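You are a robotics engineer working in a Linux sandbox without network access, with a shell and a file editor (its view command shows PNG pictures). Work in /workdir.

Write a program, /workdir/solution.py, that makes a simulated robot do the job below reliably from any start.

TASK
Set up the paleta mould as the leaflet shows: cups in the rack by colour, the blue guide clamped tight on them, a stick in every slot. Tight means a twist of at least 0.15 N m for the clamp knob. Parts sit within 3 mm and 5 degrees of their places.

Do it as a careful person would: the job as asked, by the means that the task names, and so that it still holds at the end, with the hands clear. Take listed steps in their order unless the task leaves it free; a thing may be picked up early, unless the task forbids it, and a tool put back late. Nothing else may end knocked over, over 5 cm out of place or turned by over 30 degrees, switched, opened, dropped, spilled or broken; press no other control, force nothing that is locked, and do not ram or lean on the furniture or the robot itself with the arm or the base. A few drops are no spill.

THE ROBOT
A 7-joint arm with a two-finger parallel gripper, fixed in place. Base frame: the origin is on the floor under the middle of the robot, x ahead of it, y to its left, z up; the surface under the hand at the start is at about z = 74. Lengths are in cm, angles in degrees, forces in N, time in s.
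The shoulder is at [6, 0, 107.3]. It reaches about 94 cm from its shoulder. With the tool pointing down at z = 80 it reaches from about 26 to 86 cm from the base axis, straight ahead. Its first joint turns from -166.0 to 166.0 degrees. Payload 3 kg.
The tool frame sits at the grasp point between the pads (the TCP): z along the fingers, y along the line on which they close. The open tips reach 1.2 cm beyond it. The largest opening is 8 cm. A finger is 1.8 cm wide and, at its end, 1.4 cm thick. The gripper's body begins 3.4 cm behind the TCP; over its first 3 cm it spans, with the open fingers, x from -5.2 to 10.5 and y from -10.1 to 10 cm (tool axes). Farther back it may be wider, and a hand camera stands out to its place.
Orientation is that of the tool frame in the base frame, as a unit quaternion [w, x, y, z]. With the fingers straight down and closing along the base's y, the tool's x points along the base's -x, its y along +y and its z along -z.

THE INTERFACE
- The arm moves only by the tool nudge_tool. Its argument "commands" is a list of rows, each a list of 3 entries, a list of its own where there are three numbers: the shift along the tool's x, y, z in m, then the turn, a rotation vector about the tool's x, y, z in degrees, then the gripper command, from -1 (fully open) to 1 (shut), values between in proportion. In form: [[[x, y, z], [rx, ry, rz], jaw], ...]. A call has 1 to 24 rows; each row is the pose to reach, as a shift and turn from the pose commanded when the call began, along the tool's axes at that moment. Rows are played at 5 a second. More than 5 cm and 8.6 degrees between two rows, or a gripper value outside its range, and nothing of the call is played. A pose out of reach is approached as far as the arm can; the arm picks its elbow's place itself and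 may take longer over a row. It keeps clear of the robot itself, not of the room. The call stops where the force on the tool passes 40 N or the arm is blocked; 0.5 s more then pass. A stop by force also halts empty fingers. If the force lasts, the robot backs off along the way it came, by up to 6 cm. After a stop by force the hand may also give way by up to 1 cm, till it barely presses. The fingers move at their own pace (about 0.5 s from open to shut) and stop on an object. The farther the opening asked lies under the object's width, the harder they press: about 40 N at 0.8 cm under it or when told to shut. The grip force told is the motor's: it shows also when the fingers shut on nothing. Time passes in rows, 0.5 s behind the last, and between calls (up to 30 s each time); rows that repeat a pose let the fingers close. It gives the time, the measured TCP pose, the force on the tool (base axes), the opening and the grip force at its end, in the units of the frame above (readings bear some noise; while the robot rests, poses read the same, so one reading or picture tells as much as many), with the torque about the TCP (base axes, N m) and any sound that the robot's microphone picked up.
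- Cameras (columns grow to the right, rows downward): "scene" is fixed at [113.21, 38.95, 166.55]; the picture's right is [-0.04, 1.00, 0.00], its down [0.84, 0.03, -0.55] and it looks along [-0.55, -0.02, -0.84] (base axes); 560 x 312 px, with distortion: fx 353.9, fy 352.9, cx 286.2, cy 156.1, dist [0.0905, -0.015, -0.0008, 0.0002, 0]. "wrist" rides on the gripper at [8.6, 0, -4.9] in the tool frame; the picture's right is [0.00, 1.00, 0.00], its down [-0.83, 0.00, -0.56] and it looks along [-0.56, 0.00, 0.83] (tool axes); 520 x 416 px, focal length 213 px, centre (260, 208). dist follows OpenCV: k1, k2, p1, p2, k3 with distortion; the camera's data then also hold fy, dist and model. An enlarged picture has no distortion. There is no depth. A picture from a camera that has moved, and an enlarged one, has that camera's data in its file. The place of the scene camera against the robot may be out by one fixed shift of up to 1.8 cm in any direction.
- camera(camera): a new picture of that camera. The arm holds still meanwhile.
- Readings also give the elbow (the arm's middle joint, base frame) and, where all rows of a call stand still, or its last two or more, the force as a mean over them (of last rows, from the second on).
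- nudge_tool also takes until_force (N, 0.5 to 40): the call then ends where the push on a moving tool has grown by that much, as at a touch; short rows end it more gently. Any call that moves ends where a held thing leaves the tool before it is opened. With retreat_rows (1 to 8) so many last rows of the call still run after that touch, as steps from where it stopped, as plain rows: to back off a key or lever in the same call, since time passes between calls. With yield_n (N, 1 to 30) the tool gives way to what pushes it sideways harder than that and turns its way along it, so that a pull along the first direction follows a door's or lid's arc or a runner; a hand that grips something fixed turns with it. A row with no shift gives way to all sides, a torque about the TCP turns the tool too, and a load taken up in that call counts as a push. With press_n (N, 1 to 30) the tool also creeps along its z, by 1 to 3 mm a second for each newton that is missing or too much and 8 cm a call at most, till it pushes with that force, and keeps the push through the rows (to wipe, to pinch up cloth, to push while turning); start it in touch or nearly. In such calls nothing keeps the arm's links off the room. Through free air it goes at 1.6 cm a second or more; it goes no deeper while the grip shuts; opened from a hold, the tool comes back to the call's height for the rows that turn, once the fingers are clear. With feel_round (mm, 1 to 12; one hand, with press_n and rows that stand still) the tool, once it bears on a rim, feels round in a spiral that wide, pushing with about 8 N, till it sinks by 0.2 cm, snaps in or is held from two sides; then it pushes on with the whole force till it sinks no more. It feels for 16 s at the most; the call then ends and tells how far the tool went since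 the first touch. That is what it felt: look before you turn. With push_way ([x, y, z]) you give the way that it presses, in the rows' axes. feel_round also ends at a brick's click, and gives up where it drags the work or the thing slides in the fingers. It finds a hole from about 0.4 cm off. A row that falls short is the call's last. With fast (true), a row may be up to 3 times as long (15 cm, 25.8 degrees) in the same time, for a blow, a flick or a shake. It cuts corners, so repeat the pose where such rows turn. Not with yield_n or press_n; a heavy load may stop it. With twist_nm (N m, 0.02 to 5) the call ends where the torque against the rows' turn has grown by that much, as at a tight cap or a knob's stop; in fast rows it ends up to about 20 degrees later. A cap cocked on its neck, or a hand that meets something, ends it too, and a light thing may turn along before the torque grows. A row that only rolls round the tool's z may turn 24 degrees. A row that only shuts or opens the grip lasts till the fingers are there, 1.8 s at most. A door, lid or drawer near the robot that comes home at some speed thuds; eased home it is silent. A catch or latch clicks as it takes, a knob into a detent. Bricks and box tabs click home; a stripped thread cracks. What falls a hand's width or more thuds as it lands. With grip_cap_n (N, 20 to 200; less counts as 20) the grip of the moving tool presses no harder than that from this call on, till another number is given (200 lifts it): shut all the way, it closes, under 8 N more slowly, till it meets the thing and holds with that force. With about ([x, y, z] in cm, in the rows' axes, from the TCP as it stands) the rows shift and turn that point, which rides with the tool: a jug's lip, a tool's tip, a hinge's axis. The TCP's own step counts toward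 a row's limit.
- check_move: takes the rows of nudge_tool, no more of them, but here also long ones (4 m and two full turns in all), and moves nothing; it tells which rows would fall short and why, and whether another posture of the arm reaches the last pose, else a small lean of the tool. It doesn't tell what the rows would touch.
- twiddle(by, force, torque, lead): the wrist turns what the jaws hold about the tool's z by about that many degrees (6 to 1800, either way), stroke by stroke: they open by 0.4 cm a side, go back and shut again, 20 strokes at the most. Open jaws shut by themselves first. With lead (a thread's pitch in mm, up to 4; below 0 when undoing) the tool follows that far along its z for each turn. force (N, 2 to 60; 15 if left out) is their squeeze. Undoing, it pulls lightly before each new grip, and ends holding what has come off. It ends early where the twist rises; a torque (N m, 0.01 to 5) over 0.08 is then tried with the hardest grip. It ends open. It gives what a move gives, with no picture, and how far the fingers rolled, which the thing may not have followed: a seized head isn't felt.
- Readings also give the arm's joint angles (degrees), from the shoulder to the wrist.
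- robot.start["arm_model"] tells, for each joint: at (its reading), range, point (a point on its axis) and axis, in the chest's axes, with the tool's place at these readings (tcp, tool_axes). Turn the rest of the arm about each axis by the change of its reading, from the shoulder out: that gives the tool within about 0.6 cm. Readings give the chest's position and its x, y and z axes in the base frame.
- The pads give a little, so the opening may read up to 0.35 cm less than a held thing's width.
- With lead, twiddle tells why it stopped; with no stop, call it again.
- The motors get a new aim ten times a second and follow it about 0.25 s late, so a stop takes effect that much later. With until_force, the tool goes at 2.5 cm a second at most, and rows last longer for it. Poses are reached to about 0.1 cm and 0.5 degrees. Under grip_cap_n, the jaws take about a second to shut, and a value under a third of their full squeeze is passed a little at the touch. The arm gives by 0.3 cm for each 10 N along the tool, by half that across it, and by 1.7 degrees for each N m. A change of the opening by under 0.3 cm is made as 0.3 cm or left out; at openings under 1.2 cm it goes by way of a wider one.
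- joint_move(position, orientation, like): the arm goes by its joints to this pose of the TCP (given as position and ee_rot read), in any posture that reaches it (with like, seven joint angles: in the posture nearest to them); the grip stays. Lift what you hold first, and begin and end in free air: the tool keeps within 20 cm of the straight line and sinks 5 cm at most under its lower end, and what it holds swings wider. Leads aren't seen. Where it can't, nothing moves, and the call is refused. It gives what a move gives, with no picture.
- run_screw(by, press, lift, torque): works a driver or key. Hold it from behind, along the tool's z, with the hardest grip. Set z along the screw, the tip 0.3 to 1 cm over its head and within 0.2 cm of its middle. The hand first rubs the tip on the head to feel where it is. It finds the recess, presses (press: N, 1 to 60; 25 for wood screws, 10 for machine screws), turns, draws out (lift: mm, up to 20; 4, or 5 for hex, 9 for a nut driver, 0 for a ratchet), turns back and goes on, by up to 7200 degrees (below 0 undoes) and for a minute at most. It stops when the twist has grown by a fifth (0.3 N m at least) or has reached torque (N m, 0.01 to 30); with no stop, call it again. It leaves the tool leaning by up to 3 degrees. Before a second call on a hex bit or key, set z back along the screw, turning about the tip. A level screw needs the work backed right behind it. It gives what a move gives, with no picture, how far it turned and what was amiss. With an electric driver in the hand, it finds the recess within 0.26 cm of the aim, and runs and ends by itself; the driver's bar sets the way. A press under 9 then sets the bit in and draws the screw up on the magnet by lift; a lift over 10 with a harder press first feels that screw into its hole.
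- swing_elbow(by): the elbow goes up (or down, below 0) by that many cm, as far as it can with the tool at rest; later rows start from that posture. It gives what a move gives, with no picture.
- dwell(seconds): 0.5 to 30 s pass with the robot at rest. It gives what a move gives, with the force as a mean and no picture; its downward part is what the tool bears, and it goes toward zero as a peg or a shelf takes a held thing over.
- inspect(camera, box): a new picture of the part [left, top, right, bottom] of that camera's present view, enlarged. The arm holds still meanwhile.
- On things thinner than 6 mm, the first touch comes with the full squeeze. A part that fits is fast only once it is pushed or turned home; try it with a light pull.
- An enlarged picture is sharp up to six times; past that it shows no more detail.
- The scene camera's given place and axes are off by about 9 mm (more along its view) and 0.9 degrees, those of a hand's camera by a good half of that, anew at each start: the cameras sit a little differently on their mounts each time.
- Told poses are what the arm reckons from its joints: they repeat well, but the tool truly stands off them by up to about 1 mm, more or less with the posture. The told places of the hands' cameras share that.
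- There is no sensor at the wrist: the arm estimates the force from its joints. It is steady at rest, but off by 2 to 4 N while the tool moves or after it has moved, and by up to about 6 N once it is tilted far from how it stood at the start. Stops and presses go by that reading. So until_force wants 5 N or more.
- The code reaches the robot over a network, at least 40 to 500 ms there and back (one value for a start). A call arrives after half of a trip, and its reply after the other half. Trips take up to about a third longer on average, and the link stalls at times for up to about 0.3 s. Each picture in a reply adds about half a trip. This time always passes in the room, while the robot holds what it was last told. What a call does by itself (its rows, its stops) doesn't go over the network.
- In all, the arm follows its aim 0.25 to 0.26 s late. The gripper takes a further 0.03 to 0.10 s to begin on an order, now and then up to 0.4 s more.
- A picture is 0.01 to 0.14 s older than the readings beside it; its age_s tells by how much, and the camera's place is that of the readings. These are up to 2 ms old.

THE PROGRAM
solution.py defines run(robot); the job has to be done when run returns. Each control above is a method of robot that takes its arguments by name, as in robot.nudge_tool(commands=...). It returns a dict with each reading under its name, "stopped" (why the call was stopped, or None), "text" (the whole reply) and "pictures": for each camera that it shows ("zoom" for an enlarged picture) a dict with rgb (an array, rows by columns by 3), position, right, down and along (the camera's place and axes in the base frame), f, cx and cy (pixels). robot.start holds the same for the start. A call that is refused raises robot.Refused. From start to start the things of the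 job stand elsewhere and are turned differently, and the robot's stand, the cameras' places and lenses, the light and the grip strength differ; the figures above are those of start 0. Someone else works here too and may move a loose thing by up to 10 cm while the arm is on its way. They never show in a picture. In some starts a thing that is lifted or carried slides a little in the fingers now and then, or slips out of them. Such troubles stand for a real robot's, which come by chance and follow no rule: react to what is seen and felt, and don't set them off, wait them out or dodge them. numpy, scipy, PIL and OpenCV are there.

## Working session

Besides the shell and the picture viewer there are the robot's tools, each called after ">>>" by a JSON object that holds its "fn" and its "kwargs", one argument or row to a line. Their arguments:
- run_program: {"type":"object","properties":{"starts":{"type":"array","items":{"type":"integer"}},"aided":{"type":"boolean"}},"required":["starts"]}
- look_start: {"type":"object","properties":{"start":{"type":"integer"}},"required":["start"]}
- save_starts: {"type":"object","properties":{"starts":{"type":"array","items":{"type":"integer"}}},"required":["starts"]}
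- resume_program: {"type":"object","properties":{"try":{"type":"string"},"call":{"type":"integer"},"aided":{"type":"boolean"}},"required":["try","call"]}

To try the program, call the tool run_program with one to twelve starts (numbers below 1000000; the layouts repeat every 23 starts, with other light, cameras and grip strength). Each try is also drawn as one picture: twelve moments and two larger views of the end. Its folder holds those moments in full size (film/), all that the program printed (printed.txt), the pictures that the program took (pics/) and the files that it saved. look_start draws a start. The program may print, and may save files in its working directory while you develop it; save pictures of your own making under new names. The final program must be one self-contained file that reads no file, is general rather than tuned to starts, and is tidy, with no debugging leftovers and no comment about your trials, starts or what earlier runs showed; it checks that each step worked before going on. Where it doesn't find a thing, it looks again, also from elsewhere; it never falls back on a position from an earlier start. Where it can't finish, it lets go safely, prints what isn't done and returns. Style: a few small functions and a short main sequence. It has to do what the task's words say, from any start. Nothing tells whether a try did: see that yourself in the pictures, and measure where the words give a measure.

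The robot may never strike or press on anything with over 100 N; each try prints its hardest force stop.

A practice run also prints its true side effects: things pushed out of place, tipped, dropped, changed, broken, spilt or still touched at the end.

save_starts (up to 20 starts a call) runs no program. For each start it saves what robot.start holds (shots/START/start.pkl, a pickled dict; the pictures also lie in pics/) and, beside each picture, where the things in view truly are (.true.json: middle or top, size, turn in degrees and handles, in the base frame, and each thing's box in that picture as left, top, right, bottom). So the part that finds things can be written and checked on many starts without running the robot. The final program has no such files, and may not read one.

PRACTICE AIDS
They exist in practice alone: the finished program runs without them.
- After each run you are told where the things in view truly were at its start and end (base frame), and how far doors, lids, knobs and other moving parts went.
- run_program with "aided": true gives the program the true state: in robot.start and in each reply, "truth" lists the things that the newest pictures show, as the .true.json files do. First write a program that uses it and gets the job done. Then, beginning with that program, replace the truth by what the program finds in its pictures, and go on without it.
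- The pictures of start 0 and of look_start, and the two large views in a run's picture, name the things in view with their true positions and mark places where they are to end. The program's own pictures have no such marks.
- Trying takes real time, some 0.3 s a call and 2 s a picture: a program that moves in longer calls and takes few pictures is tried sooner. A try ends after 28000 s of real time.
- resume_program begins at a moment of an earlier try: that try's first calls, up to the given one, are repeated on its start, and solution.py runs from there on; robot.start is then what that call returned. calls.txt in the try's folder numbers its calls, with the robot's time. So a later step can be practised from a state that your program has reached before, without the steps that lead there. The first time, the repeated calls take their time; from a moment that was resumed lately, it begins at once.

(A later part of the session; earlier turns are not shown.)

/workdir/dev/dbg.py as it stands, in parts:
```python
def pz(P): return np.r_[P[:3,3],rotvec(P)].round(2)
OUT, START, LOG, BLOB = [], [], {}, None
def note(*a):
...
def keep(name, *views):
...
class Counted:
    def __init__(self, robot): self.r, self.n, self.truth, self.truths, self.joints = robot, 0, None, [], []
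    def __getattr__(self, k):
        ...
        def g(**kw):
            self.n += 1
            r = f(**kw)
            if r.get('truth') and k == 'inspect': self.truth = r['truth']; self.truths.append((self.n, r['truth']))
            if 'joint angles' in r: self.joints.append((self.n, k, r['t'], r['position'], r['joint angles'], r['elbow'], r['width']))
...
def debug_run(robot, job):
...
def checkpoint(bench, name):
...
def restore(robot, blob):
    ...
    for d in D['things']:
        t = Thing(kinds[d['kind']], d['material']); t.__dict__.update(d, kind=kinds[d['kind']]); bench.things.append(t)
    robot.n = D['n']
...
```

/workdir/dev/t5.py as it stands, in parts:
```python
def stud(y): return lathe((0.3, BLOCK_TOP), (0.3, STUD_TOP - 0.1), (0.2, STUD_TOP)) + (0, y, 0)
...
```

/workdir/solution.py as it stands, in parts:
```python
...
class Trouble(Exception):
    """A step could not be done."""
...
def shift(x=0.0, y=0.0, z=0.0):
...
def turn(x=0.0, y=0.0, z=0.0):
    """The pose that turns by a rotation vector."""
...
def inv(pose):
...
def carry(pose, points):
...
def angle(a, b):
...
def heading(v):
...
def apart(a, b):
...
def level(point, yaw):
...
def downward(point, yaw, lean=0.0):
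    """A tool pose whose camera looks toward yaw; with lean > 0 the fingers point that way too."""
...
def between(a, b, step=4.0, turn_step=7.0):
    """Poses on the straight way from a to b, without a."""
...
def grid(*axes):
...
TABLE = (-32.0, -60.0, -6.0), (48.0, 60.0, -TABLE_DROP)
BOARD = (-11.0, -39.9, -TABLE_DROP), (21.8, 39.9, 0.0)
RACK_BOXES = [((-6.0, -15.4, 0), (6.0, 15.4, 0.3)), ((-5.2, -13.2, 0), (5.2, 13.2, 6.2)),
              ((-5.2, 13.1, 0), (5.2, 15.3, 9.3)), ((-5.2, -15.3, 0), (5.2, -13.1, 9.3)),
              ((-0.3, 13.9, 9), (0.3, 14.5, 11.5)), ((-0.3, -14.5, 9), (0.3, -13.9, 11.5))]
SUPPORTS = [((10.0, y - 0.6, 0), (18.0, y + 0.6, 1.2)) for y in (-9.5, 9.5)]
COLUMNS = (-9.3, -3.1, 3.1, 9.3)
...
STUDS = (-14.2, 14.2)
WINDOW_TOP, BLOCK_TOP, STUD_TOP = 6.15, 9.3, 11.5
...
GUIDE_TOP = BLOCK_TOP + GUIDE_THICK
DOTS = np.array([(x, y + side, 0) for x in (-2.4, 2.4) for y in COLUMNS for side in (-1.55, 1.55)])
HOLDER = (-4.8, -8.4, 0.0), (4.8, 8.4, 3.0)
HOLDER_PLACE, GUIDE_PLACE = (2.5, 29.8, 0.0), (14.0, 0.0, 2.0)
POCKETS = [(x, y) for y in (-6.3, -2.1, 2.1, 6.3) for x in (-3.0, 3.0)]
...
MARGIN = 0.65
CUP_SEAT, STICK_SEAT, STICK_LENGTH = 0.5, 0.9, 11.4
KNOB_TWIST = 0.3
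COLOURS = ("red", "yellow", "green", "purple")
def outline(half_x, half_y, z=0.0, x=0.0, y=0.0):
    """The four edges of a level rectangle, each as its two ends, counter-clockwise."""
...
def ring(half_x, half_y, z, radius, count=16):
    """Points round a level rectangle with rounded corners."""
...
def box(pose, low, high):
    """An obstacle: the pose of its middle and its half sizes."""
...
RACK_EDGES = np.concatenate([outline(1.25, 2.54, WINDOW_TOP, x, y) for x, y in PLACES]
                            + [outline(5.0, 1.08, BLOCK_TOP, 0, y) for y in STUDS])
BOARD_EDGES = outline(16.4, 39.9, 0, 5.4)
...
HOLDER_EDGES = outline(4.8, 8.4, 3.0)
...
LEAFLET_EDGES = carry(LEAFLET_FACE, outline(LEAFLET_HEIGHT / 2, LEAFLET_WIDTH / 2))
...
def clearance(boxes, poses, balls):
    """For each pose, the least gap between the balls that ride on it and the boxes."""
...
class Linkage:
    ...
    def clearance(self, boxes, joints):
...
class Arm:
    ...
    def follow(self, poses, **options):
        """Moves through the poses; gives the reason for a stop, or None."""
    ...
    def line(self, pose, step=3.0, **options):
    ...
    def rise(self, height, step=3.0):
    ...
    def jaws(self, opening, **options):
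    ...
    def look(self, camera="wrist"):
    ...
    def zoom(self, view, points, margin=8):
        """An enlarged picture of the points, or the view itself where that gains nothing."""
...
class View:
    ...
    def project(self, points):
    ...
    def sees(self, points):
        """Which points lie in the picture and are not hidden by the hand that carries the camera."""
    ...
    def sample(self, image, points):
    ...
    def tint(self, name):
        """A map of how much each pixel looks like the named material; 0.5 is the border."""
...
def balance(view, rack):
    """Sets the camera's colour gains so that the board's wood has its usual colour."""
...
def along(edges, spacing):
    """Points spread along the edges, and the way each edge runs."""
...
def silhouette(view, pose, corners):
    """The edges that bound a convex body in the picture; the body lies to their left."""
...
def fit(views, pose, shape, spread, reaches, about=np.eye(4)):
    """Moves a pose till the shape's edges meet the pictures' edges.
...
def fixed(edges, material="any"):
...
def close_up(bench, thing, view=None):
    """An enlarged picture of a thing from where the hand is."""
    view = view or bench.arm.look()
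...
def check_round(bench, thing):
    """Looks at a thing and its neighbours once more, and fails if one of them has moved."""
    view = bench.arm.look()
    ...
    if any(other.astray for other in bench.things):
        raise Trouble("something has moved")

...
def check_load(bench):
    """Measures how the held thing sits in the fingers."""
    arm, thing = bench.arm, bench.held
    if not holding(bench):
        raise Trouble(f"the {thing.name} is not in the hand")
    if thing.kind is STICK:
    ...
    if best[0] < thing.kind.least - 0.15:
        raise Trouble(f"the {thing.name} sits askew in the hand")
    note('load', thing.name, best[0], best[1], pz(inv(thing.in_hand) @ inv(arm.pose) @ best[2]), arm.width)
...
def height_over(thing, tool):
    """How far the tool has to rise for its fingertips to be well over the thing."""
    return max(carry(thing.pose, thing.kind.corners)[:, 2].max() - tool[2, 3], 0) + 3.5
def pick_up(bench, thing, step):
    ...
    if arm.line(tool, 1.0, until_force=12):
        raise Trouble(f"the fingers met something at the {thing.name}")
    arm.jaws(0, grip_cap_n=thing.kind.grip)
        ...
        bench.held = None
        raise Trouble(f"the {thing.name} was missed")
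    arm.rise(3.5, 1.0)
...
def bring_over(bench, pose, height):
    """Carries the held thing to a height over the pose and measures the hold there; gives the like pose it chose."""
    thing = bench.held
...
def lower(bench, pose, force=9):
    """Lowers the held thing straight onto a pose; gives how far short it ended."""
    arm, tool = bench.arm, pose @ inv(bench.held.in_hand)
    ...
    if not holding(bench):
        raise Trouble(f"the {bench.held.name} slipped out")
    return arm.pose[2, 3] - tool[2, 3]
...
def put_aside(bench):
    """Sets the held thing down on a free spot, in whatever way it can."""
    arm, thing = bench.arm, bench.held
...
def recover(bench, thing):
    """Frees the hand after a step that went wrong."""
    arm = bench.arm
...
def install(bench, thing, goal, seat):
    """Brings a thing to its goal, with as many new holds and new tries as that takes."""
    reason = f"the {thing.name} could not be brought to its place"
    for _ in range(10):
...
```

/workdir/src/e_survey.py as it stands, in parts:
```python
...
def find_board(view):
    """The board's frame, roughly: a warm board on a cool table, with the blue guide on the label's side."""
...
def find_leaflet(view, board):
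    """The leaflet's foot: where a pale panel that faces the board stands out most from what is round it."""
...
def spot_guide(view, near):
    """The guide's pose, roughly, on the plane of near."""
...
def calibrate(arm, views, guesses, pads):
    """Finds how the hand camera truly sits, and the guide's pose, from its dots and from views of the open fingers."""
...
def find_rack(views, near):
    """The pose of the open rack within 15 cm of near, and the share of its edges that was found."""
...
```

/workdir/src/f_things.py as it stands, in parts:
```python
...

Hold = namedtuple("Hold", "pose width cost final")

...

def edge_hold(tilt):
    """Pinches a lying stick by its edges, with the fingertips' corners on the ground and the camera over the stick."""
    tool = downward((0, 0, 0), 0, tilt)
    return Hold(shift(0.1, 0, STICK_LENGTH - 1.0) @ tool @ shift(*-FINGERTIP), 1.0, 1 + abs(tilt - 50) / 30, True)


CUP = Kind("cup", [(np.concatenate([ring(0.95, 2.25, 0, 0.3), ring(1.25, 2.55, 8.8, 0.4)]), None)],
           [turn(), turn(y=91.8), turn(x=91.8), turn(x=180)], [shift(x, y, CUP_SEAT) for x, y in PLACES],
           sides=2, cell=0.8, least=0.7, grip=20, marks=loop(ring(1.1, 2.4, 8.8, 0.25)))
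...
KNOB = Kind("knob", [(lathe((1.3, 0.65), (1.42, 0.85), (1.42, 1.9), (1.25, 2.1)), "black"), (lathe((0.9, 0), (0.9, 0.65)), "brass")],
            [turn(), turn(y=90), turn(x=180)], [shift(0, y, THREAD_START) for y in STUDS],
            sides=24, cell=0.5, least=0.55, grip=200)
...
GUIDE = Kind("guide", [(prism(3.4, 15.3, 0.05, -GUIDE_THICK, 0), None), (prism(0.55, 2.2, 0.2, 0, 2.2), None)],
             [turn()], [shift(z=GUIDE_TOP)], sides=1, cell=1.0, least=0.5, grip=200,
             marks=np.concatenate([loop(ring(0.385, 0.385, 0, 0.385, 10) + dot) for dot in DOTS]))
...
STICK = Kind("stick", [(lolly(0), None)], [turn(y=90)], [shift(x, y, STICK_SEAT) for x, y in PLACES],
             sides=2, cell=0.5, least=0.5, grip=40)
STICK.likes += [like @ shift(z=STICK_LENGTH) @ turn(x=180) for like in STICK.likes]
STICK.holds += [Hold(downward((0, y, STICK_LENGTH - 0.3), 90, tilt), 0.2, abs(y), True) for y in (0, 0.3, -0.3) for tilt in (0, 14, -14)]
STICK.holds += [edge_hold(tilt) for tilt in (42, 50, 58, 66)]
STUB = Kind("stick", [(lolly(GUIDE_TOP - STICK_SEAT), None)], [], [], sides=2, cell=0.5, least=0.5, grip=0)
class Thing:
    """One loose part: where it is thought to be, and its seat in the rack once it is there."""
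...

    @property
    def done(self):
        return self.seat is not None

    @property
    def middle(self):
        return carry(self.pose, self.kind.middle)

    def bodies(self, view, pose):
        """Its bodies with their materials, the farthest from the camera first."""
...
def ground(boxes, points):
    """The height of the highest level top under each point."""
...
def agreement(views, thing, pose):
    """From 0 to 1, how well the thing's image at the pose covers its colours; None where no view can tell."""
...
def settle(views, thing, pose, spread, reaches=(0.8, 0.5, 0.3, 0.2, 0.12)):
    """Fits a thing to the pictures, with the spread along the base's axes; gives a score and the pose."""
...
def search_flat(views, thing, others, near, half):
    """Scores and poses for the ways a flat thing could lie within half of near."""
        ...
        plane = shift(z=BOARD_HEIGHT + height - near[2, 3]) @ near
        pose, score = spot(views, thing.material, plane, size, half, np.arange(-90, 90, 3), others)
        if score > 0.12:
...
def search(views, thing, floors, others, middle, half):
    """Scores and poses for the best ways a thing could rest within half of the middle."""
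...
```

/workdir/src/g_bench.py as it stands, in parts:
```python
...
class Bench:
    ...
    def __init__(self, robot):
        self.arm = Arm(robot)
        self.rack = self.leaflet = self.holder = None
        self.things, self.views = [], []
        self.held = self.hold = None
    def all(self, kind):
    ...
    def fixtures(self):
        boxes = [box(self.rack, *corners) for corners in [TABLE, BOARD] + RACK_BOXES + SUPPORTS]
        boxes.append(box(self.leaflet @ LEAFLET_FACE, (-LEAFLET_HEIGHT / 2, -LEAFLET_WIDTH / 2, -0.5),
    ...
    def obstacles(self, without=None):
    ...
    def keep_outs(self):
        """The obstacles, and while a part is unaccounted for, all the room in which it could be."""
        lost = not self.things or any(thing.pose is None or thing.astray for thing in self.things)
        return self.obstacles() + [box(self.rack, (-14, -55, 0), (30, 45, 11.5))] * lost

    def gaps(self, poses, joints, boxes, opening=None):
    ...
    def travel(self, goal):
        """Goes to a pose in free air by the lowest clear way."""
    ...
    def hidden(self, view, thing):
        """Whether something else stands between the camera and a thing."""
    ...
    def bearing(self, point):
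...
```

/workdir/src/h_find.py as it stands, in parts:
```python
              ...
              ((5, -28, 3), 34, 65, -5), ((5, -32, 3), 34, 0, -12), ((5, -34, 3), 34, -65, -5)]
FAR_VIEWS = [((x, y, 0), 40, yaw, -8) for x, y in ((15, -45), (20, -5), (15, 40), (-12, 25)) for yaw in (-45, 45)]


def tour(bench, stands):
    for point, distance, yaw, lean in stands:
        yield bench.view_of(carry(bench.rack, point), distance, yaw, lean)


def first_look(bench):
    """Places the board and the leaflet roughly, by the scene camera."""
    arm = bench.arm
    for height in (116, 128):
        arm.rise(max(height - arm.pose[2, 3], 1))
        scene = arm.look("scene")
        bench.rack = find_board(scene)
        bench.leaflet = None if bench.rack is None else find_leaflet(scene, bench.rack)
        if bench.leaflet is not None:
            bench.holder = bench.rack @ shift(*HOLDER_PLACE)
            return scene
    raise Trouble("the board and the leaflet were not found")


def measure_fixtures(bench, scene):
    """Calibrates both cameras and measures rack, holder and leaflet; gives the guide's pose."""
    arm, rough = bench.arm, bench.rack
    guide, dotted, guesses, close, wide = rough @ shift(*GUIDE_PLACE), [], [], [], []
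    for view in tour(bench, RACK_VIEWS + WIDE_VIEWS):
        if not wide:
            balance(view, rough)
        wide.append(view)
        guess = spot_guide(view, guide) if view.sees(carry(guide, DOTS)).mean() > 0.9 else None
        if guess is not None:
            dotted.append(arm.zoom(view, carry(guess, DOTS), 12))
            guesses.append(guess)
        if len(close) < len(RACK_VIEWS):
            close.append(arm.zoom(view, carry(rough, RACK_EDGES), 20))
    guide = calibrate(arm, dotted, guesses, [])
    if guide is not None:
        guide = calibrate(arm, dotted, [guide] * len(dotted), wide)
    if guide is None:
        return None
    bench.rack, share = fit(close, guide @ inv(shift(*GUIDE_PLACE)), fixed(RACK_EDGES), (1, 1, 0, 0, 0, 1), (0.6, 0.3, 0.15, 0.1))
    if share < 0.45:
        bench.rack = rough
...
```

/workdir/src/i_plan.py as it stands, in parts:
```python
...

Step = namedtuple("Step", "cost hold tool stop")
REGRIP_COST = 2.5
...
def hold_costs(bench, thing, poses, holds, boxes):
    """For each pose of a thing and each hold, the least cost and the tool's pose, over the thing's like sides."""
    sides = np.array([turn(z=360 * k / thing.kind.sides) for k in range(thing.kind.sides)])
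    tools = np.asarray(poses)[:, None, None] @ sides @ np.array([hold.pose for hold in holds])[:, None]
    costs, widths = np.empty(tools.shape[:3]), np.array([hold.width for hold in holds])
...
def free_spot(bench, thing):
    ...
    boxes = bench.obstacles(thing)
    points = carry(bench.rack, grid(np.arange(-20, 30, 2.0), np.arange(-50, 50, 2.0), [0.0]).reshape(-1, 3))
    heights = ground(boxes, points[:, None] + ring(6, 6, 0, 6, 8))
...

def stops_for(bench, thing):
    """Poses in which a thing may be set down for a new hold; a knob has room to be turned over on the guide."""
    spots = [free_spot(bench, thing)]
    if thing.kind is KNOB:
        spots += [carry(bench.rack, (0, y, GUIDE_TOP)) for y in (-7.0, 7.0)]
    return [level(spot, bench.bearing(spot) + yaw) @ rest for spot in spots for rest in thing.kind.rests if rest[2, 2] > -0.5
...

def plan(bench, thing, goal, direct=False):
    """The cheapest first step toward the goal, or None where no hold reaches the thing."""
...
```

View /workdir/v/a.png

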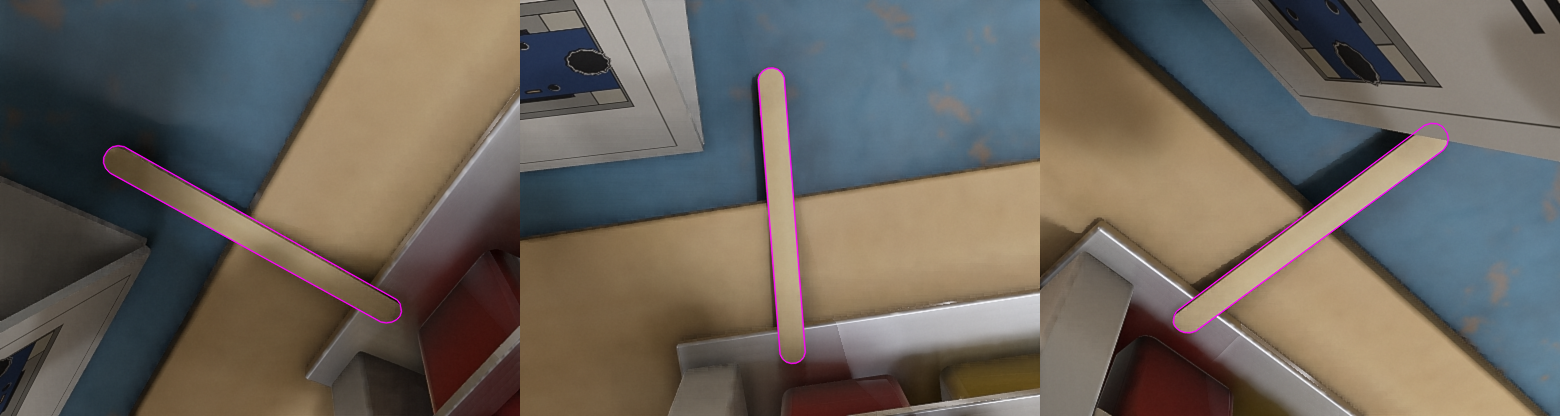

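```bash
cd /workdir; python3 - <<'E'
def sub(f,a,b):
    s=open(f).read(); assert a in s,(f,a); open(f,'w').write(s.replace(a,b,1))
F='src/f_things.py'
sub(F,'Hold = namedtuple("Hold", "pose width cost final")','Hold = namedtuple("Hold", "pose width cost final drop", defaults=(False, 0.0))')
sub(F,'''def edge_hold(tilt):
    """Pinches a lying stick by its edges, with the fingertips' corners on the ground and the camera over the stick."""
    tool = downward((0, 0, 0), 0, tilt)
    return Hold(shift(0.1, 0, STICK_LENGTH - 1.0) @ tool @ shift(*-FINGERTIP), 1.0, 1 + abs(tilt - 50) / 30, True)
''','''def edge_hold(height, tilt):
    """Pinches a lying stick by its edges, fingertips on the ground; it is let go well over the guide and slides home."""
    pose = downward((0.1, 0, height), 0, tilt) @ shift(*-FINGERTIP)
    final = tilt < 70 and height > 6
    return Hold(pose, 1.0, 1 + abs(tilt - 50) / 40 + abs(height - 9) / 8, final, 13.2 - height)
''')
sub(F,"[edge_hold(tilt) for tilt in (42, 50, 58, 66)]","[edge_hold(height, tilt) for height in (1.0, 3.0, 5.0, 7.0, 8.7, 10.4) for tilt in (42, 50, 58, 66, 90)]")
sub(F,"sides=2, cell=0.5, least=0.5, grip=40)","sides=2, cell=0.5, least=0.62, grip=40)")
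sub(F,"spot(views, thing.material, plane, size, half, np","spot(views, thing.material, plane, size, half + size.max() / 2 + 2, np")
sub(F,'''    def bodies(self, view, pose):''','''    @property
    def seated(self):
        """What shows of it in its seat."""
        return Thing(STUB, self.material) if self.kind is STICK else self

    def bodies(self, view, pose):''')

G='src/g_bench.py'
sub(G,"self.rack = self.leaflet = self.holder = None\n        self.things, self.views = [], []","self.board = self.rack = self.leaflet = self.holder = None\n        self.things = []")
sub(G,"boxes = [box(self.rack, *corners) for corners in [TABLE, BOARD] + RACK_BOXES + SUPPORTS]","boxes = [box(self.board, *corners) for corners in [TABLE, BOARD] + SUPPORTS] + [box(self.rack, *corners) for corners in RACK_BOXES]")
sub(G,'''        """The obstacles, and while a part is unaccounted for, all the room in which it could be."""
        lost = not self.things or any(thing.pose is None or thing.astray for thing in self.things)
        return self.obstacles() + [box(self.rack, (-14, -55, 0), (30, 45, 11.5))] * lost
''','''        """The obstacles, and all the room into which a part may have been moved."""
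        return self.obstacles() + [box(self.board, (-14, -55, 0), (30, 45, 11.5))]

    def move_rack(self, pose):
        """Notes where the rack is now; what sits in it goes along."""
        for thing in self.things:
            if thing.done:
                thing.pose = pose @ inv(self.rack) @ thing.pose
        self.rack = pose

    def free_seats(self, thing):
        """The seats for its kind that no other thing takes up."""
        others = [inv(self.rack) @ other.pose for other in self.all(thing.kind) if other is not thing and other.pose is not None]
        return [seat for seat in thing.kind.seats if all(apart(seat, pose) > 2 for pose in others)]
''')

H='src/h_find.py'
s=open(H).read()
a=s.index('def tour(')
s=s[:a]+'''def tour(bench, stands):
    for point, distance, yaw, lean in stands:
        yield bench.view_of(carry(bench.board, point), distance, yaw, lean)


def first_look(bench):
    """Places the board and the leaflet roughly, by the scene camera."""
    arm = bench.arm
    for height in (116, 128):
        arm.rise(max(height - arm.pose[2, 3], 1))
        scene = arm.look("scene")
        bench.board = bench.rack = find_board(scene)
        bench.leaflet = None if bench.board is None else find_leaflet(scene, bench.board)
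        if bench.leaflet is not None:
            bench.holder = bench.board @ shift(*HOLDER_PLACE)
            return scene
    raise Trouble("the board and the leaflet were not found")


def measure_guide(bench):
    """Tours the board and calibrates the hand camera on the guide; gives the guide's pose and the views."""
    arm, near = bench.arm, bench.board @ shift(*GUIDE_PLACE)
    for _ in range(3):
        dotted, guesses, views = [], [], []
        for view in tour(bench, RACK_VIEWS + WIDE_VIEWS):
            if not views:
                balance(view, bench.board)
            views.append(view)
            guess = spot_guide(view, near) if view.sees(carry(near, DOTS)).mean() > 0.9 else None
            if guess is not None:
                dotted.append(arm.zoom(view, carry(guess, DOTS), 12))
                guesses.append(guess)
        guide = calibrate(arm, dotted, guesses, [])
        guide = None if guide is None else calibrate(arm, dotted, [guide] * len(dotted), views)
        keep('dotted', *dotted), keep('wide', *views), LOG.update(guide=guide)
        if guide is not None:
            return guide, views
    raise Trouble("the guide was not found")


def measure_fixtures(bench, scene, views):
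    """Measures board, rack, holder and leaflet, and corrects the scene camera's place by them."""
    arm, rough = bench.arm, bench.board
    bench.board = fit(views, rough, fixed(BOARD_EDGES, "warm"), (2, 2, 0, 0, 0, 2), (3, 1.5, 0.8, 0.4, 0.2))[0]
    bench.holder = fit(views, bench.board @ shift(*HOLDER_PLACE), fixed(HOLDER_EDGES), (1, 1, 0, 0, 0, 2), (0.8, 0.4, 0.2))[0]
    bench.rack, share = find_rack(views[:len(RACK_VIEWS)], bench.board)
    if share < RACK_SHARE:
        measure_rack(bench)
    arm.skew["scene"] = inv(scene.told) @ bench.board @ inv(rough) @ scene.pose
    rack_edges, now = carry(inv(bench.board) @ bench.rack, RACK_EDGES), arm.look("scene")
    seen, _ = fit([now, arm.zoom(now, carry(bench.rack, RACK_EDGES), 20)], bench.board,
                  lambda view, pose: [(BOARD_EDGES, "warm"), (rack_edges, "any")], (2, 2, 3, 1, 1, 1), (1.5, 1, 0.5, 0.3, 0.2))
    arm.skew["scene"] = inv(now.told) @ bench.board @ inv(seen) @ now.pose
    bench.leaflet = fit([scene] + views[-3:], bench.board @ inv(rough) @ bench.leaflet, fixed(LEAFLET_EDGES),
                        (2, 2, 0, 0, 0, 4), (2.5, 1.5, 0.8, 0.4))[0]
    keep('scene', scene)
    note('board', pz(bench.board), 'rack', pz(inv(bench.board) @ bench.rack), share, 'skew', pz(arm.skew['wrist']), 'leaflet', pz(inv(bench.board) @ bench.leaflet), 'holder', pz(inv(bench.board) @ bench.holder))


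def covered(bench):
    return any(guide.done for guide in bench.all(GUIDE))


def measure_rack(bench):
    """Finds the rack anew, from several sides."""
    views = list(tour(bench, RACK_VIEWS))
    pose, share = (find_covered_rack if covered(bench) else find_rack)(views, bench.rack)
    keep('racks', *views)
    note('RACK', share, pz(inv(bench.rack) @ pose))
    if share < RACK_SHARE - 0.1:
        raise Trouble("the rack was not found")
    bench.move_rack(pose)


def sight_rack(bench, spots=()):
    """Follows small shifts of the rack from where the hand is, closely at the spots; False where it is not there."""
    view, shape = bench.arm.look(), covered_rack_shape if covered(bench) else rack_shape
    pose, share = fit([view], bench.rack, shape, (0.3, 0.3, 0, 0, 0, 0.5), (0.6, 0.4, 0.25, 0.15, 0.1))
    if share > RACK_SHARE and spots:
        close = [bench.arm.zoom(view, carry(pose, points), 15) for points in spots]
        pose, _ = fit(close, pose, shape, (0.1, 0.1, 0, 0, 0, 0.2), (0.2, 0.12, 0.08))
    note('sight', share, pz(inv(bench.rack) @ pose)[[0, 1, 5]])
    if share > RACK_SHARE:
        bench.move_rack(pose)
    return share > RACK_SHARE


def seek(bench, thing, views, middle, half, ruled_out=()):
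    """Puts a thing where the views show it best, if they do."""
    thing.pose, kind = None, thing.kind
    boxes = bench.obstacles()
    if kind in (GUIDE, STICK):
        alike = [box(other.pose, *kind.boxes[0]) for other in bench.all(kind) if other.pose is not None]
        alike += [box(bench.board, *corners) for corners in SUPPORTS if kind is STICK]
        fits = search_flat(views, thing, alike + list(ruled_out), level(middle, heading(bench.rack[:3, 0])), half)
    else:
        floors = boxes[:2] + [box(bench.rack, *RACK_BOXES[1]), box(bench.holder, *HOLDER)]
        floors += [box(guide.pose, *GUIDE.boxes[0]) for guide in bench.all(GUIDE) if guide.pose is not None]
        fits = search(views, thing, floors, boxes[2:] + list(ruled_out), middle, half)
    fits = [(score, pose) for score, pose in fits if clearance(boxes, [pose], kind.balls)[0] < 0.6]
    for seat in bench.free_seats(thing):
        if np.abs(carry(bench.rack, seat[:3, 3]) - middle)[:2].max() < half:
            score, pose = settle(views, thing.seated, bench.rack @ seat, (0.15, 0.15, 0.5, 1, 1, 1))
            fits.append((score + 0.05, pose))
    score, pose = max(fits, key=lambda found: found[0], default=(0.0, None))
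    note('seek', thing.material, half, score, None if pose is None else pz(inv(bench.rack) @ pose))
    if score > kind.least:
        thing.pose = pose
    return thing.pose is not None


def read_pockets(bench):
    """Measures the sticks that stand in the holder; a stick that was thought to be there and is not counts as astray."""
    middle, points = carry(bench.holder, 7 * Z), carry(bench.holder, [(x, y, z) for x, y in POCKETS for z in (3, STICK_LENGTH)])
    square = (heading(bench.holder[:3, 0]) - bench.bearing(middle) + 90) % 180 - 90
    views = [bench.arm.zoom(bench.view_of(middle, 24, square + yaw, 5), points, 12) for yaw in (-70, -25, 25, 70)]
    poses = []
    for x, y in POCKETS:
        fits = [fit(views, bench.holder @ shift(x, y) @ turn(y=lean), Thing(STICK, "any").shape, (0.1, 0.1, 0.05, 1.5, 1.5, 1),
                    (0.4, 0.25, 0.15, 0.1, 0.07), shift(z=1.5)) for lean in (-1.5, 0, 1.5)]
        pose, share = max(fits, key=lambda found: found[1])
        note('pocket', share, pz(inv(bench.holder @ shift(x, y)) @ pose))
        poses += [pose] * (share > 0.35)
    keep('pockets', *views)
    for stick in sorted(bench.all(STICK), key=lambda stick: stick.astray):
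        if stick.astray or (not stick.done and stick.pose[2, 2] > 0.9):
            poses.sort(key=lambda pose: 0 if stick.astray else -apart(pose, stick.pose))
            stick.sure = bool(poses) and (stick.astray or apart(poses[-1], stick.pose) < 1)
            stick.pose, stick.astray = poses.pop() if stick.sure else stick.pose, not stick.sure


def inspect_round(bench, thing, ruled_out):
    """Looks at a thing's place from three sides and follows it if it is near by; True once it is measured."""
    for attempt in range(3):
        pose, middle, wide, close = thing.pose, thing.middle, [], []
        for yaw, lean in ((-55, 0), (0, -25), (55, 0)):
            wide.append(bench.view_of(middle, 22, yaw, lean))
            close.append(bench.arm.zoom(wide[-1], middle + 1.25 * (carry(pose, thing.kind.corners) - middle), 12))
        keep('located', *close), keep('around', *wide)
        if seek(bench, thing, close, middle, 7, ruled_out) and np.linalg.norm(thing.middle - middle) < 1.5:
            return True
        if thing.pose is None and attempt:
            ruled_out.append(box(pose, thing.kind.low, thing.kind.high))
        if not seek(bench, thing, wide, middle, 20, ruled_out):
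            break
    return False


def locate(bench, thing):
    """Finds a thing from close by: where it was last, else anywhere on the table."""
    if thing.kind is STICK and (thing.pose is None or apart(thing.pose, bench.holder) < 22):
        read_pockets(bench)
        if thing.sure:
            return
    thing.astray, ruled_out = True, []
    for stands in (None, RACK_VIEWS[1:3] + WIDE_VIEWS, FAR_VIEWS):
        if stands:
            views = list(tour(bench, stands)) + [bench.arm.look("scene")]
            seek(bench, thing, views, carry(bench.board, (8, 0, 0)), 62, ruled_out)
        if thing.pose is not None and inspect_round(bench, thing, ruled_out):
            thing.sure, thing.astray = True, False
            return
    thing.pose = None
    raise Trouble(f"a {thing.name} was not found")


def survey(bench):
    """Finds the fixtures and lists the loose parts."""
    scene = first_look(bench)
    guide, views = measure_guide(bench)
    measure_fixtures(bench, scene, views)
    bench.things = [Thing(GUIDE, "blue", guide)] + [Thing(STICK, "stick", bench.holder @ shift(x, y)) for x, y in POCKETS]
    bench.things[0].sure = True
    note('guide', pz(inv(bench.rack) @ guide))
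    for thing in [Thing(CUP, colour) for colour in 2 * COLOURS] + [Thing(KNOB, "knob") for _ in STUDS]:
        bench.things.append(thing)
        seen, middle = (views[-3:], (5, -33, 0)) if thing.kind is CUP else (views[:-3], (15, 18, 0))
        thing.astray = not seek(bench, thing, seen, carry(bench.board, middle), 32)
        thing.sure = thing.kind is CUP and not thing.astray and thing.pose[2, 2] > 0.9
    take_stock(bench)


def take_stock(bench, wanted=None):
    """Finds whatever has strayed, and the wanted thing if its pose is not sure."""
    for thing in bench.things:
        if thing.astray or (thing is wanted and not thing.sure):
            locate(bench, thing)
'''
s=s.replace("FAR_VIEWS = [","RACK_SHARE = 0.42\nFAR_VIEWS = [")
s=s.replace("RACK_SHARE = 0.42\nFAR_VIEWS = [((x, y, 0), 40, yaw, -8) for x, y in ((15, -45), (20, -5), (15, 40), (-12, 25)) for yaw in (-45, 45)]\n","FAR_VIEWS = [((x, y, 0), 40, yaw, -8) for x, y in ((15, -45), (20, -5), (15, 40), (-12, 25)) for yaw in (-45, 45)]\nRACK_SHARE = 0.42\n")
open(H,'w').write(s)
open('src/e_survey.py','a').write('''

def find_covered_rack(views, near):
    """The same for the rack with the guide on it."""
    top, _ = spot(views, "blue", near @ shift(z=GUIDE_TOP), (6.8, 30.5), 32, np.arange(-60, 60, 1.0))
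    return max((fit(views, top @ shift(0, y, -GUIDE_TOP), covered_rack_shape, (0.5, 0.5, 0, 0, 0, 1), (0.6, 0.4, 0.25, 0.15, 0.1))
                for y in np.arange(-2, 2.1, 0.5)), key=lambda found: found[1])
''')

I='src/i_plan.py'
sub(I,'Step = namedtuple("Step", "cost hold tool stop")','Step = namedtuple("Step", "cost hold tool stop seat")')
sub(I,"    sides = np.array([turn(z=360 * k / thing.kind.sides) for k in range(thing.kind.sides)])\n    tools = np.asarray(poses)[:, None, None] @ sides @","    tools = np.asarray(poses)[:, None, None] @ np.array(thing.kind.likes) @")
sub(I,"points = carry(bench.rack, grid(np.arange(-20","points = carry(bench.board, grid(np.arange(-20")
sub(I,"    if thing.kind is KNOB:\n        spots +=","    if thing.kind is KNOB and covered(bench):\n        spots +=")
s=open(I).read()
a=s.index('def plan(')
s=s[:a]+'''def plan(bench, thing, seats, direct=False):
    """The cheapest first step toward one of the seats, or None where no hold reaches the thing."""
    boxes, holds, stops = bench.obstacles(thing), thing.kind.holds, [bench.rack @ seat for seat in seats]
    (here,), (tools,) = hold_costs(bench, thing, [thing.pose], holds, boxes)
    at_release = [hold._replace(pose=shift(z=hold.drop) @ hold.pose, cost=hold.cost if hold.final else np.inf) for hold in holds]
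    onward = there = hold_costs(bench, thing, stops, at_release, boxes)[0]
    if not direct and (here + there).min() > REGRIP_COST and np.isfinite(here).any():
        stops += stops_for(bench, thing)
        costs = hold_costs(bench, thing, stops[len(seats):], holds, boxes)[0]
        for _ in range(4):
            onward = np.vstack([there, costs + (costs + onward.min(0)).min(1)[:, None] + REGRIP_COST])
    stop, hold = np.unravel_index((here + onward).argmin(), onward.shape)
    cost = here[hold] + onward[stop, hold]
    return Step(cost, holds[hold], tools[hold], stops[stop], seats[stop] if stop < len(seats) else None) if np.isfinite(cost) else None


def plan_fetch(bench, thing):
    """A pinch with the very fingertips and the arm stretched out, for a thing that no proper hold reaches."""
    steps, corners = [], carry(thing.pose, thing.kind.corners)
    offsets = grid(np.arange(-1.5, 0.4, 0.3), [0.0], np.arange(0.3, 1.9, 0.3)).reshape(-1, 3)
    overreach = np.linalg.norm(np.maximum(np.abs(offsets) - (0.6, 0, 0.8), 0), axis=1)
    for yaw in range(-45, 46, 9):
        poses = [downward(thing.middle, bench.bearing(thing.middle) + 180 + yaw, -lean) for lean in (0, 15, 30, 38, 45, 52)]
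        tools = np.array([pose @ shift(*-offset) for pose in poses for offset in offsets])
        width = np.ptp(corners @ poses[0][:3, 1])
        if width < 8 - 2 * MARGIN:
            costs = strain(bench, tools, width + 2 * MARGIN, bench.obstacles(thing)) + 6 * np.tile(overreach, len(poses)) + width
            steps.append(Step(costs.min(), Hold(inv(thing.pose) @ tools[costs.argmin()], width, 0), tools[costs.argmin()], None, None))
    if not any(np.isfinite(step.cost) for step in steps):
        raise Trouble(f"the {thing.name} is out of reach")
    return min(steps, key=lambda step: step.cost)


def easiest(bench, poses):
    """Of these poses of the held thing and their likes, the one that the tool brings it to most easily, or None."""
    poses = [pose @ like for pose in poses for like in bench.held.kind.likes]
    costs = strain(bench, np.array(poses) @ inv(bench.held.in_hand), bench.arm.width + 2 * MARGIN, bench.obstacles())
    return poses[costs.argmin()] if np.isfinite(costs.min()) else None
'''
open(I,'w').write(s)
E
cat > src/j_handle.py <<'E'


# ---------------------------------------------------------------- picking up and setting down

def close_up(bench, thing, view=None):
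    """An enlarged picture of a thing from where the hand is."""
    view = view or bench.arm.look()
    pose = bench.arm.pose @ thing.in_hand if thing is bench.held else thing.pose
    return bench.arm.zoom(view, carry(pose, thing.kind.corners), 22)


def check_round(bench, thing):
    """Looks at a thing and its neighbours once more, and fails if one of them has moved."""
    view = bench.arm.look()
    for other in bench.all(CUP) + bench.all(KNOB):
        if not other.done and other is not thing and other.pose is not None and np.linalg.norm(other.middle - thing.middle) < 16:
            score = agreement([view], other, other.pose)
            if score is not None and score < 0.3 and not bench.hidden(view, other):
                note('BYSTANDER', other.name, score)
                other.astray = True
    close = close_up(bench, thing, view)
    score, pose = settle([close], thing, thing.pose, (0.7, 0.7, 0.03, 0, 0, 10))
    keep('hovers', close)
    note('hover', thing.name, round(score, 2), pz(inv(thing.pose) @ pose))
    if score < thing.kind.least:
        thing.astray = True
    else:
        thing.pose = pose
    if any(other.astray for other in bench.things):
        raise Trouble("something has moved")


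def holding(bench):
    return bench.held is not None and bench.arm.width > max(bench.hold.width - 1.2, bench.hold.width / 3)


def check_load(bench):
    """Measures how the held thing sits in the fingers."""
    arm, thing = bench.arm, bench.held
    if not holding(bench):
        raise Trouble(f"the {thing.name} is not in the hand")
    if thing.kind is STICK:
        return
    view, fits = close_up(bench, thing), []
    for slide, swing, reach in ((0, 0, 0.3), (0, 0, 0.7), (0.9, 0, 0.7), (0, 12, 0.7), (0, -12, 0.7), (1.8, 0, 0.7), (0, 28, 0.7), (0, -28, 0.7)):
        guess = shift(z=-slide) @ arm.pose @ turn(y=swing) @ thing.in_hand
        pose, share = fit([view], guess, thing.shape, (0.5, 0.03, 0.5, 1, 6, 1), (reach, 0.35, 0.22, 0.15, 0.1), inv(guess) @ arm.pose)
        fits.append((share, agreement([view], thing, pose) or 0.0, pose))
        share, score, pose = max(fits, key=lambda found: found[0] + 0.4 * found[1])
        if len(fits) > 1 and score > thing.kind.least and share > 0.45:
            break
    keep('loads', view)
    note('load', thing.name, score, share, pz(inv(arm.pose) @ pose @ inv(thing.in_hand)), arm.width)
    if score < thing.kind.least - 0.15:
        raise Trouble(f"the {thing.name} sits askew in the hand")
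    thing.in_hand = inv(arm.pose) @ pose


def height_over(thing, tool):
    """How far the tool has to rise for its fingertips to be well over the thing."""
    return max(carry(thing.pose, thing.kind.corners)[:, 2].max() - tool[2, 3], 0) + 3.5


def descend(arm, tool, force, beyond=0.12):
    """Goes straight down to a pose and a little beyond, slowly at the end, till a touch; gives how far short it ended."""
    start, near = shift(z=max(arm.pose[2, 3] - tool[2, 3] - 0.3, 0.5)) @ tool, shift(z=0.5) @ tool
    arm.line(start)
    way = between(start, near, 0.5) + between(near, shift(z=-beyond) @ tool, 0.11)
    stop = arm.follow(way + way[-1:], until_force=force)
    note('lower', bool(stop), pz(inv(tool) @ arm.pose), arm.force)
    return arm.pose[2, 3] - tool[2, 3]


def pick_up(bench, thing, step):
    arm, hold = bench.arm, step.hold
    thing.pose = step.tool @ inv(hold.pose)
    arm.jaws(hold.width + 2 * MARGIN)
    bench.travel(shift(z=height_over(thing, step.tool)) @ step.tool)
    if thing.kind is not STICK or hold.drop:
        check_round(bench, thing)
    tool, thing.sure = thing.pose @ hold.pose, False
    if descend(arm, tool, 8, 0.3) > 0.5 if hold.drop else descend(arm, tool, 12, 0) > 0.4:
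        raise Trouble(f"the fingers met something at the {thing.name}")
    arm.jaws(0, grip_cap_n=thing.kind.grip)
    note('grip', arm.width, pz(inv(tool) @ arm.pose))
    bench.held, bench.hold = thing, hold
    thing.in_hand = inv(shift(z=arm.pose[2, 3] - tool[2, 3]) @ tool) @ thing.pose
    if not holding(bench) or arm.width > hold.width + 0.8:
        bench.held = None
        raise Trouble(f"the {thing.name} was missed")
    arm.rise(3.5, 1.0)
    check_load(bench)


def bring_over(bench, pose, height):
    """Carries the held thing to a height over the pose and measures the hold there; gives the like pose it chose."""
    pose = easiest(bench, [pose])
    if pose is None:
        raise Trouble(f"the {bench.held.name} sits badly in the hand")
    bench.travel(shift(z=height) @ pose @ inv(bench.held.in_hand))
    check_load(bench)
    return pose


def lower(bench, pose, force=9):
    """Lowers the held thing straight onto a pose; gives how far short it ended."""
    short = descend(bench.arm, pose @ inv(bench.held.in_hand), force)
    if not holding(bench):
        raise Trouble(f"the {bench.held.name} slipped out")
    return short


def let_go(bench):
    arm, thing = bench.arm, bench.held
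    thing.pose, bench.held = arm.pose @ thing.in_hand, None
    arm.jaws(arm.width + 2 * MARGIN + 0.1)
    arm.rise(height_over(thing, arm.pose), 2.0)


def set_down(bench, pose):
    thing = bench.held
    pose = bring_over(bench, pose, 3)
    lower(bench, pose)
    let_go(bench)
    score, thing.pose = settle([close_up(bench, thing)], thing, pose, (0.7, 0.7, 0.03, 0, 0, 10))
    note('down', round(score, 2), pz(inv(pose) @ thing.pose))
    thing.sure = thing.kind is CUP and score > 0.85


def put_aside(bench):
    """Sets the held thing down on a free spot, in whatever way it can."""
    thing = bench.held
    pose = easiest(bench, stops_for(bench, thing, high=False))
    if pose is None:
        spot = free_spot(bench, thing)
        pose = downward(spot, bench.bearing(spot)) @ thing.in_hand
        pose = shift(z=max(spot[2] - carry(pose, thing.kind.corners)[:, 2].min(), 1.4)) @ pose
    bench.travel(shift(z=4) @ pose @ inv(thing.in_hand))
    lower(bench, shift(z=-0.5) @ pose)
    let_go(bench)


def recover(bench):
    """Frees the hand after a step that went wrong."""
    arm, thing = bench.arm, bench.held
    if holding(bench):
        try:
            put_aside(bench)
        except Trouble:
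            if holding(bench):
                raise
    if bench.held:
        thing.pose, thing.astray, bench.held = arm.pose @ thing.in_hand, True, None
        thing.pose = shift(z=min(ground(bench.obstacles(thing), thing.middle) + 2 - thing.middle[2], 0)) @ thing.pose
        for other in bench.all(CUP) + bench.all(KNOB):
            other.sure = False
    else:
        arm.jaws(max(arm.opening, arm.width + 2 * MARGIN))
    arm.rise(4)


def sits(bench, thing, seat):
    """Whether a thing is home in that seat."""
    offset, middle = inv(bench.rack @ seat) @ thing.pose, thing.seated.kind.middle
    miss = carry(offset, middle) - middle
    return np.abs(miss).max() < 0.4 and miss[2] < 0.2 and angle(offset[:3, 2], Z) < 5


def seats_for(bench, thing):
    """The free seats in which a thing belongs."""
    return [seat for seat in bench.free_seats(thing)
            if thing.kind is not CUP or seat[1, 3] == COLUMNS[COLOURS.index(thing.material)]]


def install(bench, thing, put_in):
    """Brings a thing into one of its seats, with as many new holds and new tries as that takes."""
    reason = f"the {thing.name} could not be brought to its place"
    for _ in range(14):
        try:
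            take_stock(bench, thing)
            seats = seats_for(bench, thing)
            thing.seat = next((seat for seat in seats if sits(bench, thing, seat)), None)
            if thing.done:
                return
            step = plan(bench, thing, seats) or plan_fetch(bench, thing)
            note('plan', thing.name, round(step.cost, 2), pz(inv(bench.rack) @ thing.pose), 'hold', pz(step.hold.pose), step.hold.width, 'stop', step.stop is None or pz(inv(bench.rack) @ step.stop))
            pick_up(bench, thing, step)
            if step.seat is not None:
                put_in(bench, step.seat)
            elif step.stop is not None:
                set_down(bench, step.stop)
            else:
                put_aside(bench)
        except Trouble as trouble:
            reason = str(trouble)
            note('TROUBLE', reason, pz(inv(bench.rack) @ bench.arm.pose), bench.arm.width)
            recover(bench)
    raise Trouble(reason)
E
cat > src/k_steps.py <<'E'


# ---------------------------------------------------------------- the leaflet's steps

def approach(bench, seat, height, spots=()):
    """Carries the held thing over a seat and measures hold and rack there; gives the seat, turned as suits the hand."""
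    seat = inv(bench.rack) @ bring_over(bench, bench.rack @ seat, height)
    if not sight_rack(bench, spots):
        measure_rack(bench)
        seat = inv(bench.rack) @ bring_over(bench, bench.rack @ seat, height)
    return seat


def feed(bench, seat, slack, step):
    """Lowers the held thing into a seat, trying round about where it catches."""
    for dx, dy in ((0, 0), (0, 0), (1, 0), (-1, 0), (0, 1), (0, -1), (1, 1), (-1, -1), (1, -1), (-1, 1)):
        if lower(bench, bench.rack @ seat @ shift(dx * step, dy * step)) < slack:
            return
        bench.arm.rise(1.5)
        check_load(bench)
        sight_rack(bench)
    give_up(bench)


def give_up(bench):
    """Ends a try at a seat; the next one starts with the rack measured anew."""
    measure_rack(bench)
    raise Trouble(f"the {bench.held.name} would not go into its place")


def release(bench, seat):
    """Lets go at a seat and measures how the thing sits there."""
    thing = bench.held
    let_go(bench)
    shown, view = thing.seated, bench.arm.look()
    view = bench.arm.zoom(view, carry(bench.rack @ seat, shown.kind.corners), 22)
    score, thing.pose = settle([view], shown, bench.rack @ seat, (0.15, 0.15, 0.4, 1, 1, 2), (0.5, 0.3, 0.2, 0.12))
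    thing.sure = score > thing.kind.least and sits(bench, thing, seat)
    keep('placed', view)
    note('seated', thing.name, thing.sure, round(score, 2), pz(inv(bench.rack @ seat) @ thing.pose))


def seat_cup(bench, seat):
    seat = approach(bench, seat, 10)
    feed(bench, seat, 1.0, 0.3)
    release(bench, seat)


def fill_rack(bench):
    """Puts in the cups, the easiest first."""
    while not all(cup.done for cup in bench.all(CUP)):
        cups = [cup for cup in bench.all(CUP) if not cup.done]
        steps = [plan(bench, cup, seats_for(bench, cup), direct=True) for cup in cups]
        install(bench, cups[np.argmin([step.cost if step else 99 for step in steps])], seat_cup)
    checkpoint(bench, 'cups')


def seat_guide(bench, seat):
    seat = approach(bench, seat, 13, [outline(5, 1.1, BLOCK_TOP, 0, y) for y in STUDS])
    bench.arm.line(shift(z=3.2) @ bench.rack @ seat @ inv(bench.held.in_hand))
    check_load(bench)
    feed(bench, seat, 0.3, 0.15)
    release(bench, seat)


def fit_guide(bench):
    install(bench, bench.all(GUIDE)[0], seat_guide)
    checkpoint(bench, 'guide')


def seat_knob(bench, seat):
    """Sets the knob on a stud; where it catches on the stud's end, the hand feels round for the hole."""
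    arm, knob = bench.arm, bench.held
    spots = [outline(3.4, 3.0, GUIDE_TOP, 0, 0.85 * seat[1, 3])]
    seat = approach(bench, seat, 2.5, spots)
    for spiral in (2, 2, 3, 4):
        goal = bench.rack @ seat
        if lower(bench, goal, 6) > 0.35:
            arm.follow([arm.pose] * 3, press_n=8, feel_round=spiral, push_way=(-arm.pose[2, :3]).tolist())
            note('felt', pz(inv(goal) @ arm.pose @ knob.in_hand))
        if holding(bench) and (arm.pose @ knob.in_hand)[2, 3] - goal[2, 3] < 0.35:
            return release(bench, seat)
        arm.rise(1.8)
        check_load(bench)
        sight_rack(bench, spots)
    give_up(bench)


def knob_height(bench, knob):
    """How far over the guide the knob stands on its stud."""
    view, down = close_up(bench, knob), bench.rack @ shift(z=GUIDE_TOP - THREAD_START) @ knob.seat
    fits = [fit([view], shift(z=z) @ down, knob.shape, (0.03, 0.03, 0.4, 0, 0, 0), (0.3, 0.2, 0.1)) for z in (0, 0.3, 0.6)]
    knob.pose, share = max(fits, key=lambda found: found[1])
    keep('knobs', view)
    note('knob height', knob.pose[2, 3] - down[2, 3], share)
    return knob.pose[2, 3] - down[2, 3]


def screw(arm, by):
    """Turns what is between the fingers along the thread; True once the twist has reached that of a tight knob."""
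    reply = arm.note(arm.robot.twiddle(by=by, lead=np.sign(by) * 1.0, torque=KNOB_TWIST * (1 if by > 0 else 2)))
    arm.opening = arm.width
    note('twiddle', reply['stopped'], reply['fingers rolled'], arm.pose[:3, 3], arm.joints)
    return "torque asked for" in (reply["stopped"] or "")


def tighten(bench, knob):
    """Screws a knob down till it is tight and bears on the guide; one that binds higher up is eased and tried again."""
    arm = bench.arm
    for _ in range(4):
        arm.jaws(2.8 + 2 * MARGIN)
        for _ in range(2):
            bench.travel(downward(knob.middle + 5 * Z, bench.bearing(knob.middle)))
            if sight_rack(bench):
                break
            measure_rack(bench)
        top = (*carry(bench.rack, knob.seat[:3, 3])[:2], knob.pose[2, 3] + 1.65)
        if apart(arm.pose, shift(*top)) < 6 and descend(arm, downward(top, bench.bearing(knob.middle)), 12, 0) < 0.4:
            tight = any(screw(arm, 1080) for _ in range(4))
            if tight and knob_height(bench, knob) < 0.25:
                arm.rise(5)
                return
            if tight:
                screw(arm, -360)
        arm.rise(5)
    raise Trouble("a knob would not screw down tight")


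def clamp_guide(bench):
    for knob in bench.all(KNOB):
        install(bench, knob, seat_knob)
        tighten(bench, knob)
    checkpoint(bench, 'knobs')


def find_tip(view, in_hand):
    """The held stick's pose, by where its wood ends against the guide."""
    pose = view.tool @ in_hand
    end = carry(in_hand, STICK.corners[view.project(carry(pose, STICK.corners))[:, 1].argmin()]) * (1, 0, 1)
    swings = np.arange(-30, 30.1, 0.25)
    wood = view.sample(view.tint("wood"), np.array([carry(view.tool @ turn(y=swing), end) for swing in swings]))
    drop = np.correlate(np.pad(wood, 16, "edge"), np.r_[np.full(16, 1 / 16), 0, np.full(6, -1 / 6), np.zeros(10)])
    pose = view.tool @ turn(y=swings[(drop - 0.01 * np.abs(swings)).argmax()]) @ in_hand
    return fit([view], pose, lambda view, pose: [(silhouette(view, pose, STICK.corners), "warm")],
               (0.1, 0.1, 0.1, 1, 1, 0.3), (0.3, 0.2, 0.12, 0.08), inv(pose) @ view.tool)


def sight_stick(bench, slot):
    """Measures the held stick's tip and the slot under it in the same picture."""
    arm, stick = bench.arm, bench.held
    check_load(bench)
    points = np.concatenate([carry(bench.rack @ slot, ring(3, 3, 0, 0)), carry(arm.pose @ stick.in_hand, [-4 * Z, 5 * Z])])
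    view = arm.zoom(arm.look(), points)
    rack, marked = fit([view], bench.rack, covered_rack_shape, (0.15, 0.15, 0, 0, 0, 0.1), (0.3, 0.15, 0.1))
    pose, share = find_tip(view, stick.in_hand)
    note('sight stick', marked, pz(inv(bench.rack) @ rack)[:2], share, pz(inv(stick.in_hand) @ inv(arm.pose) @ pose), 'tip', carry(inv(rack @ slot), pose[:3, 3]))
    keep('tips', view)
    bench.move_rack(rack)
    stick.in_hand = inv(arm.pose) @ pose


def seat_stick(bench, seat):
    arm, stick, drop = bench.arm, bench.held, bench.hold.drop
    seat = shift(z=-drop) @ approach(bench, shift(z=drop) @ seat, GUIDE_TOP - STICK_SEAT - drop + 2)
    slot = shift(z=GUIDE_TOP - STICK_SEAT) @ seat
    for dx in 0.08 * np.array([0, 0, 1, -1, 2, -2, 3, -3, 4, -4, 5, -5]):
        for _ in range(4):
            sight_stick(bench, slot)
            miss = carry(inv(bench.rack @ slot @ shift(dx)) @ arm.pose, stick.in_hand[:3, 3])
            if abs(miss[0]) < 0.04 and abs(miss[1]) < 0.15 and miss[2] < 1.2:
                break
            arm.line(bench.rack @ slot @ shift(dx, 0, 0.8) @ inv(stick.in_hand))
        if lower(bench, bench.rack @ seat @ shift(dx, 0, drop), 6) < 1.5:
            return release(bench, seat)
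        arm.rise(1)
    give_up(bench)


def set_sticks(bench):
    for stick in bench.all(STICK):
        if not stick.done:
            install(bench, stick, seat_stick)
E
python3 - <<'E'
def sub(f,a,b):
    s=open(f).read(); assert a in s,(f,a); open(f,'w').write(s.replace(a,b,1))
sub('/workdir/src/i_plan.py','def stops_for(bench, thing):','def stops_for(bench, thing, high=True):')
sub('/workdir/src/i_plan.py','if thing.kind is KNOB and covered(bench):','if thing.kind is KNOB and high and covered(bench):')
sub('/workdir/dev/dbg.py',"t = Thing(kinds[d['kind']], d['material']); t.__dict__.update(d, kind=kinds[d['kind']]); bench.things.append(t)",
"""t = Thing(kinds[d['kind']], d['material']); old = d.pop('done', None); t.__dict__.update(d, kind=kinds[d['kind']]); bench.things.append(t)
        if t.kind is STICK: t.material = 'stick'
        if old: t.seat = min(t.kind.seats, key=lambda s: apart(bench.rack @ s, t.pose))""")
sub('/workdir/dev/dbg.py',"if r.get('truth') and k == 'inspect':","if r.get('truth') and k in ('inspect', 'camera'):")
sub('/workdir/dev/dbg.py',"self.r, self.n, self.truth, self.truths, self.joints = robot, 0, None, [], []","self.r, self.n, self.truth, self.truths, self.joints = robot, 0, None, [(0, robot.start.get('truth') or [])], []")
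E
cat > dev/t7.py <<'E'

def job(bench):
    if not bench.things:
        survey(bench)
    fill_rack(bench)
    if not bench.things[0].done: fit_guide(bench)
    if not all(t.done for t in bench.all(KNOB)): clamp_guide(bench)
    set_sticks(bench)
    bench.arm.rise(12)

def run(robot):
    debug_run(robot, job)
E
cat > dev/t6.py <<'E'

def job(bench):
    arm = bench.arm
    arm.note(arm.robot.dwell(seconds=0.5))
    arm.opening = 0
    stick = bench.all(STICK)[0]
    bench.held, bench.hold, stick.in_hand, stick.sure = stick, STICK.holds[0], inv(STICK.holds[0].pose), False
    note(arm.width, pz(inv(bench.rack) @ arm.pose))
    recover(bench)
    install(bench, stick, seat_stick)
    install(bench, bench.all(STICK)[1], seat_stick)

def run(robot):
    debug_run(robot, job)
E
dev/mk t6 runs/016_start1/sticks.cp; python3 -m pyflakes solution.py 2>&1 | head; sed -n 335,346p runs/016_start1/calls.txt
```

```text
call 255
python3.13: No module named pyflakes
335 594.7 s nudge_tool
336 600.1 s nudge_tool
337 601.3 s nudge_tool
338 601.4 s camera
339 601.5 s inspect
340 603.0 s nudge_tool
341 604.2 s nudge_tool
342 604.3 s camera
343 604.5 s inspect
344 605.7 s nudge_tool
```

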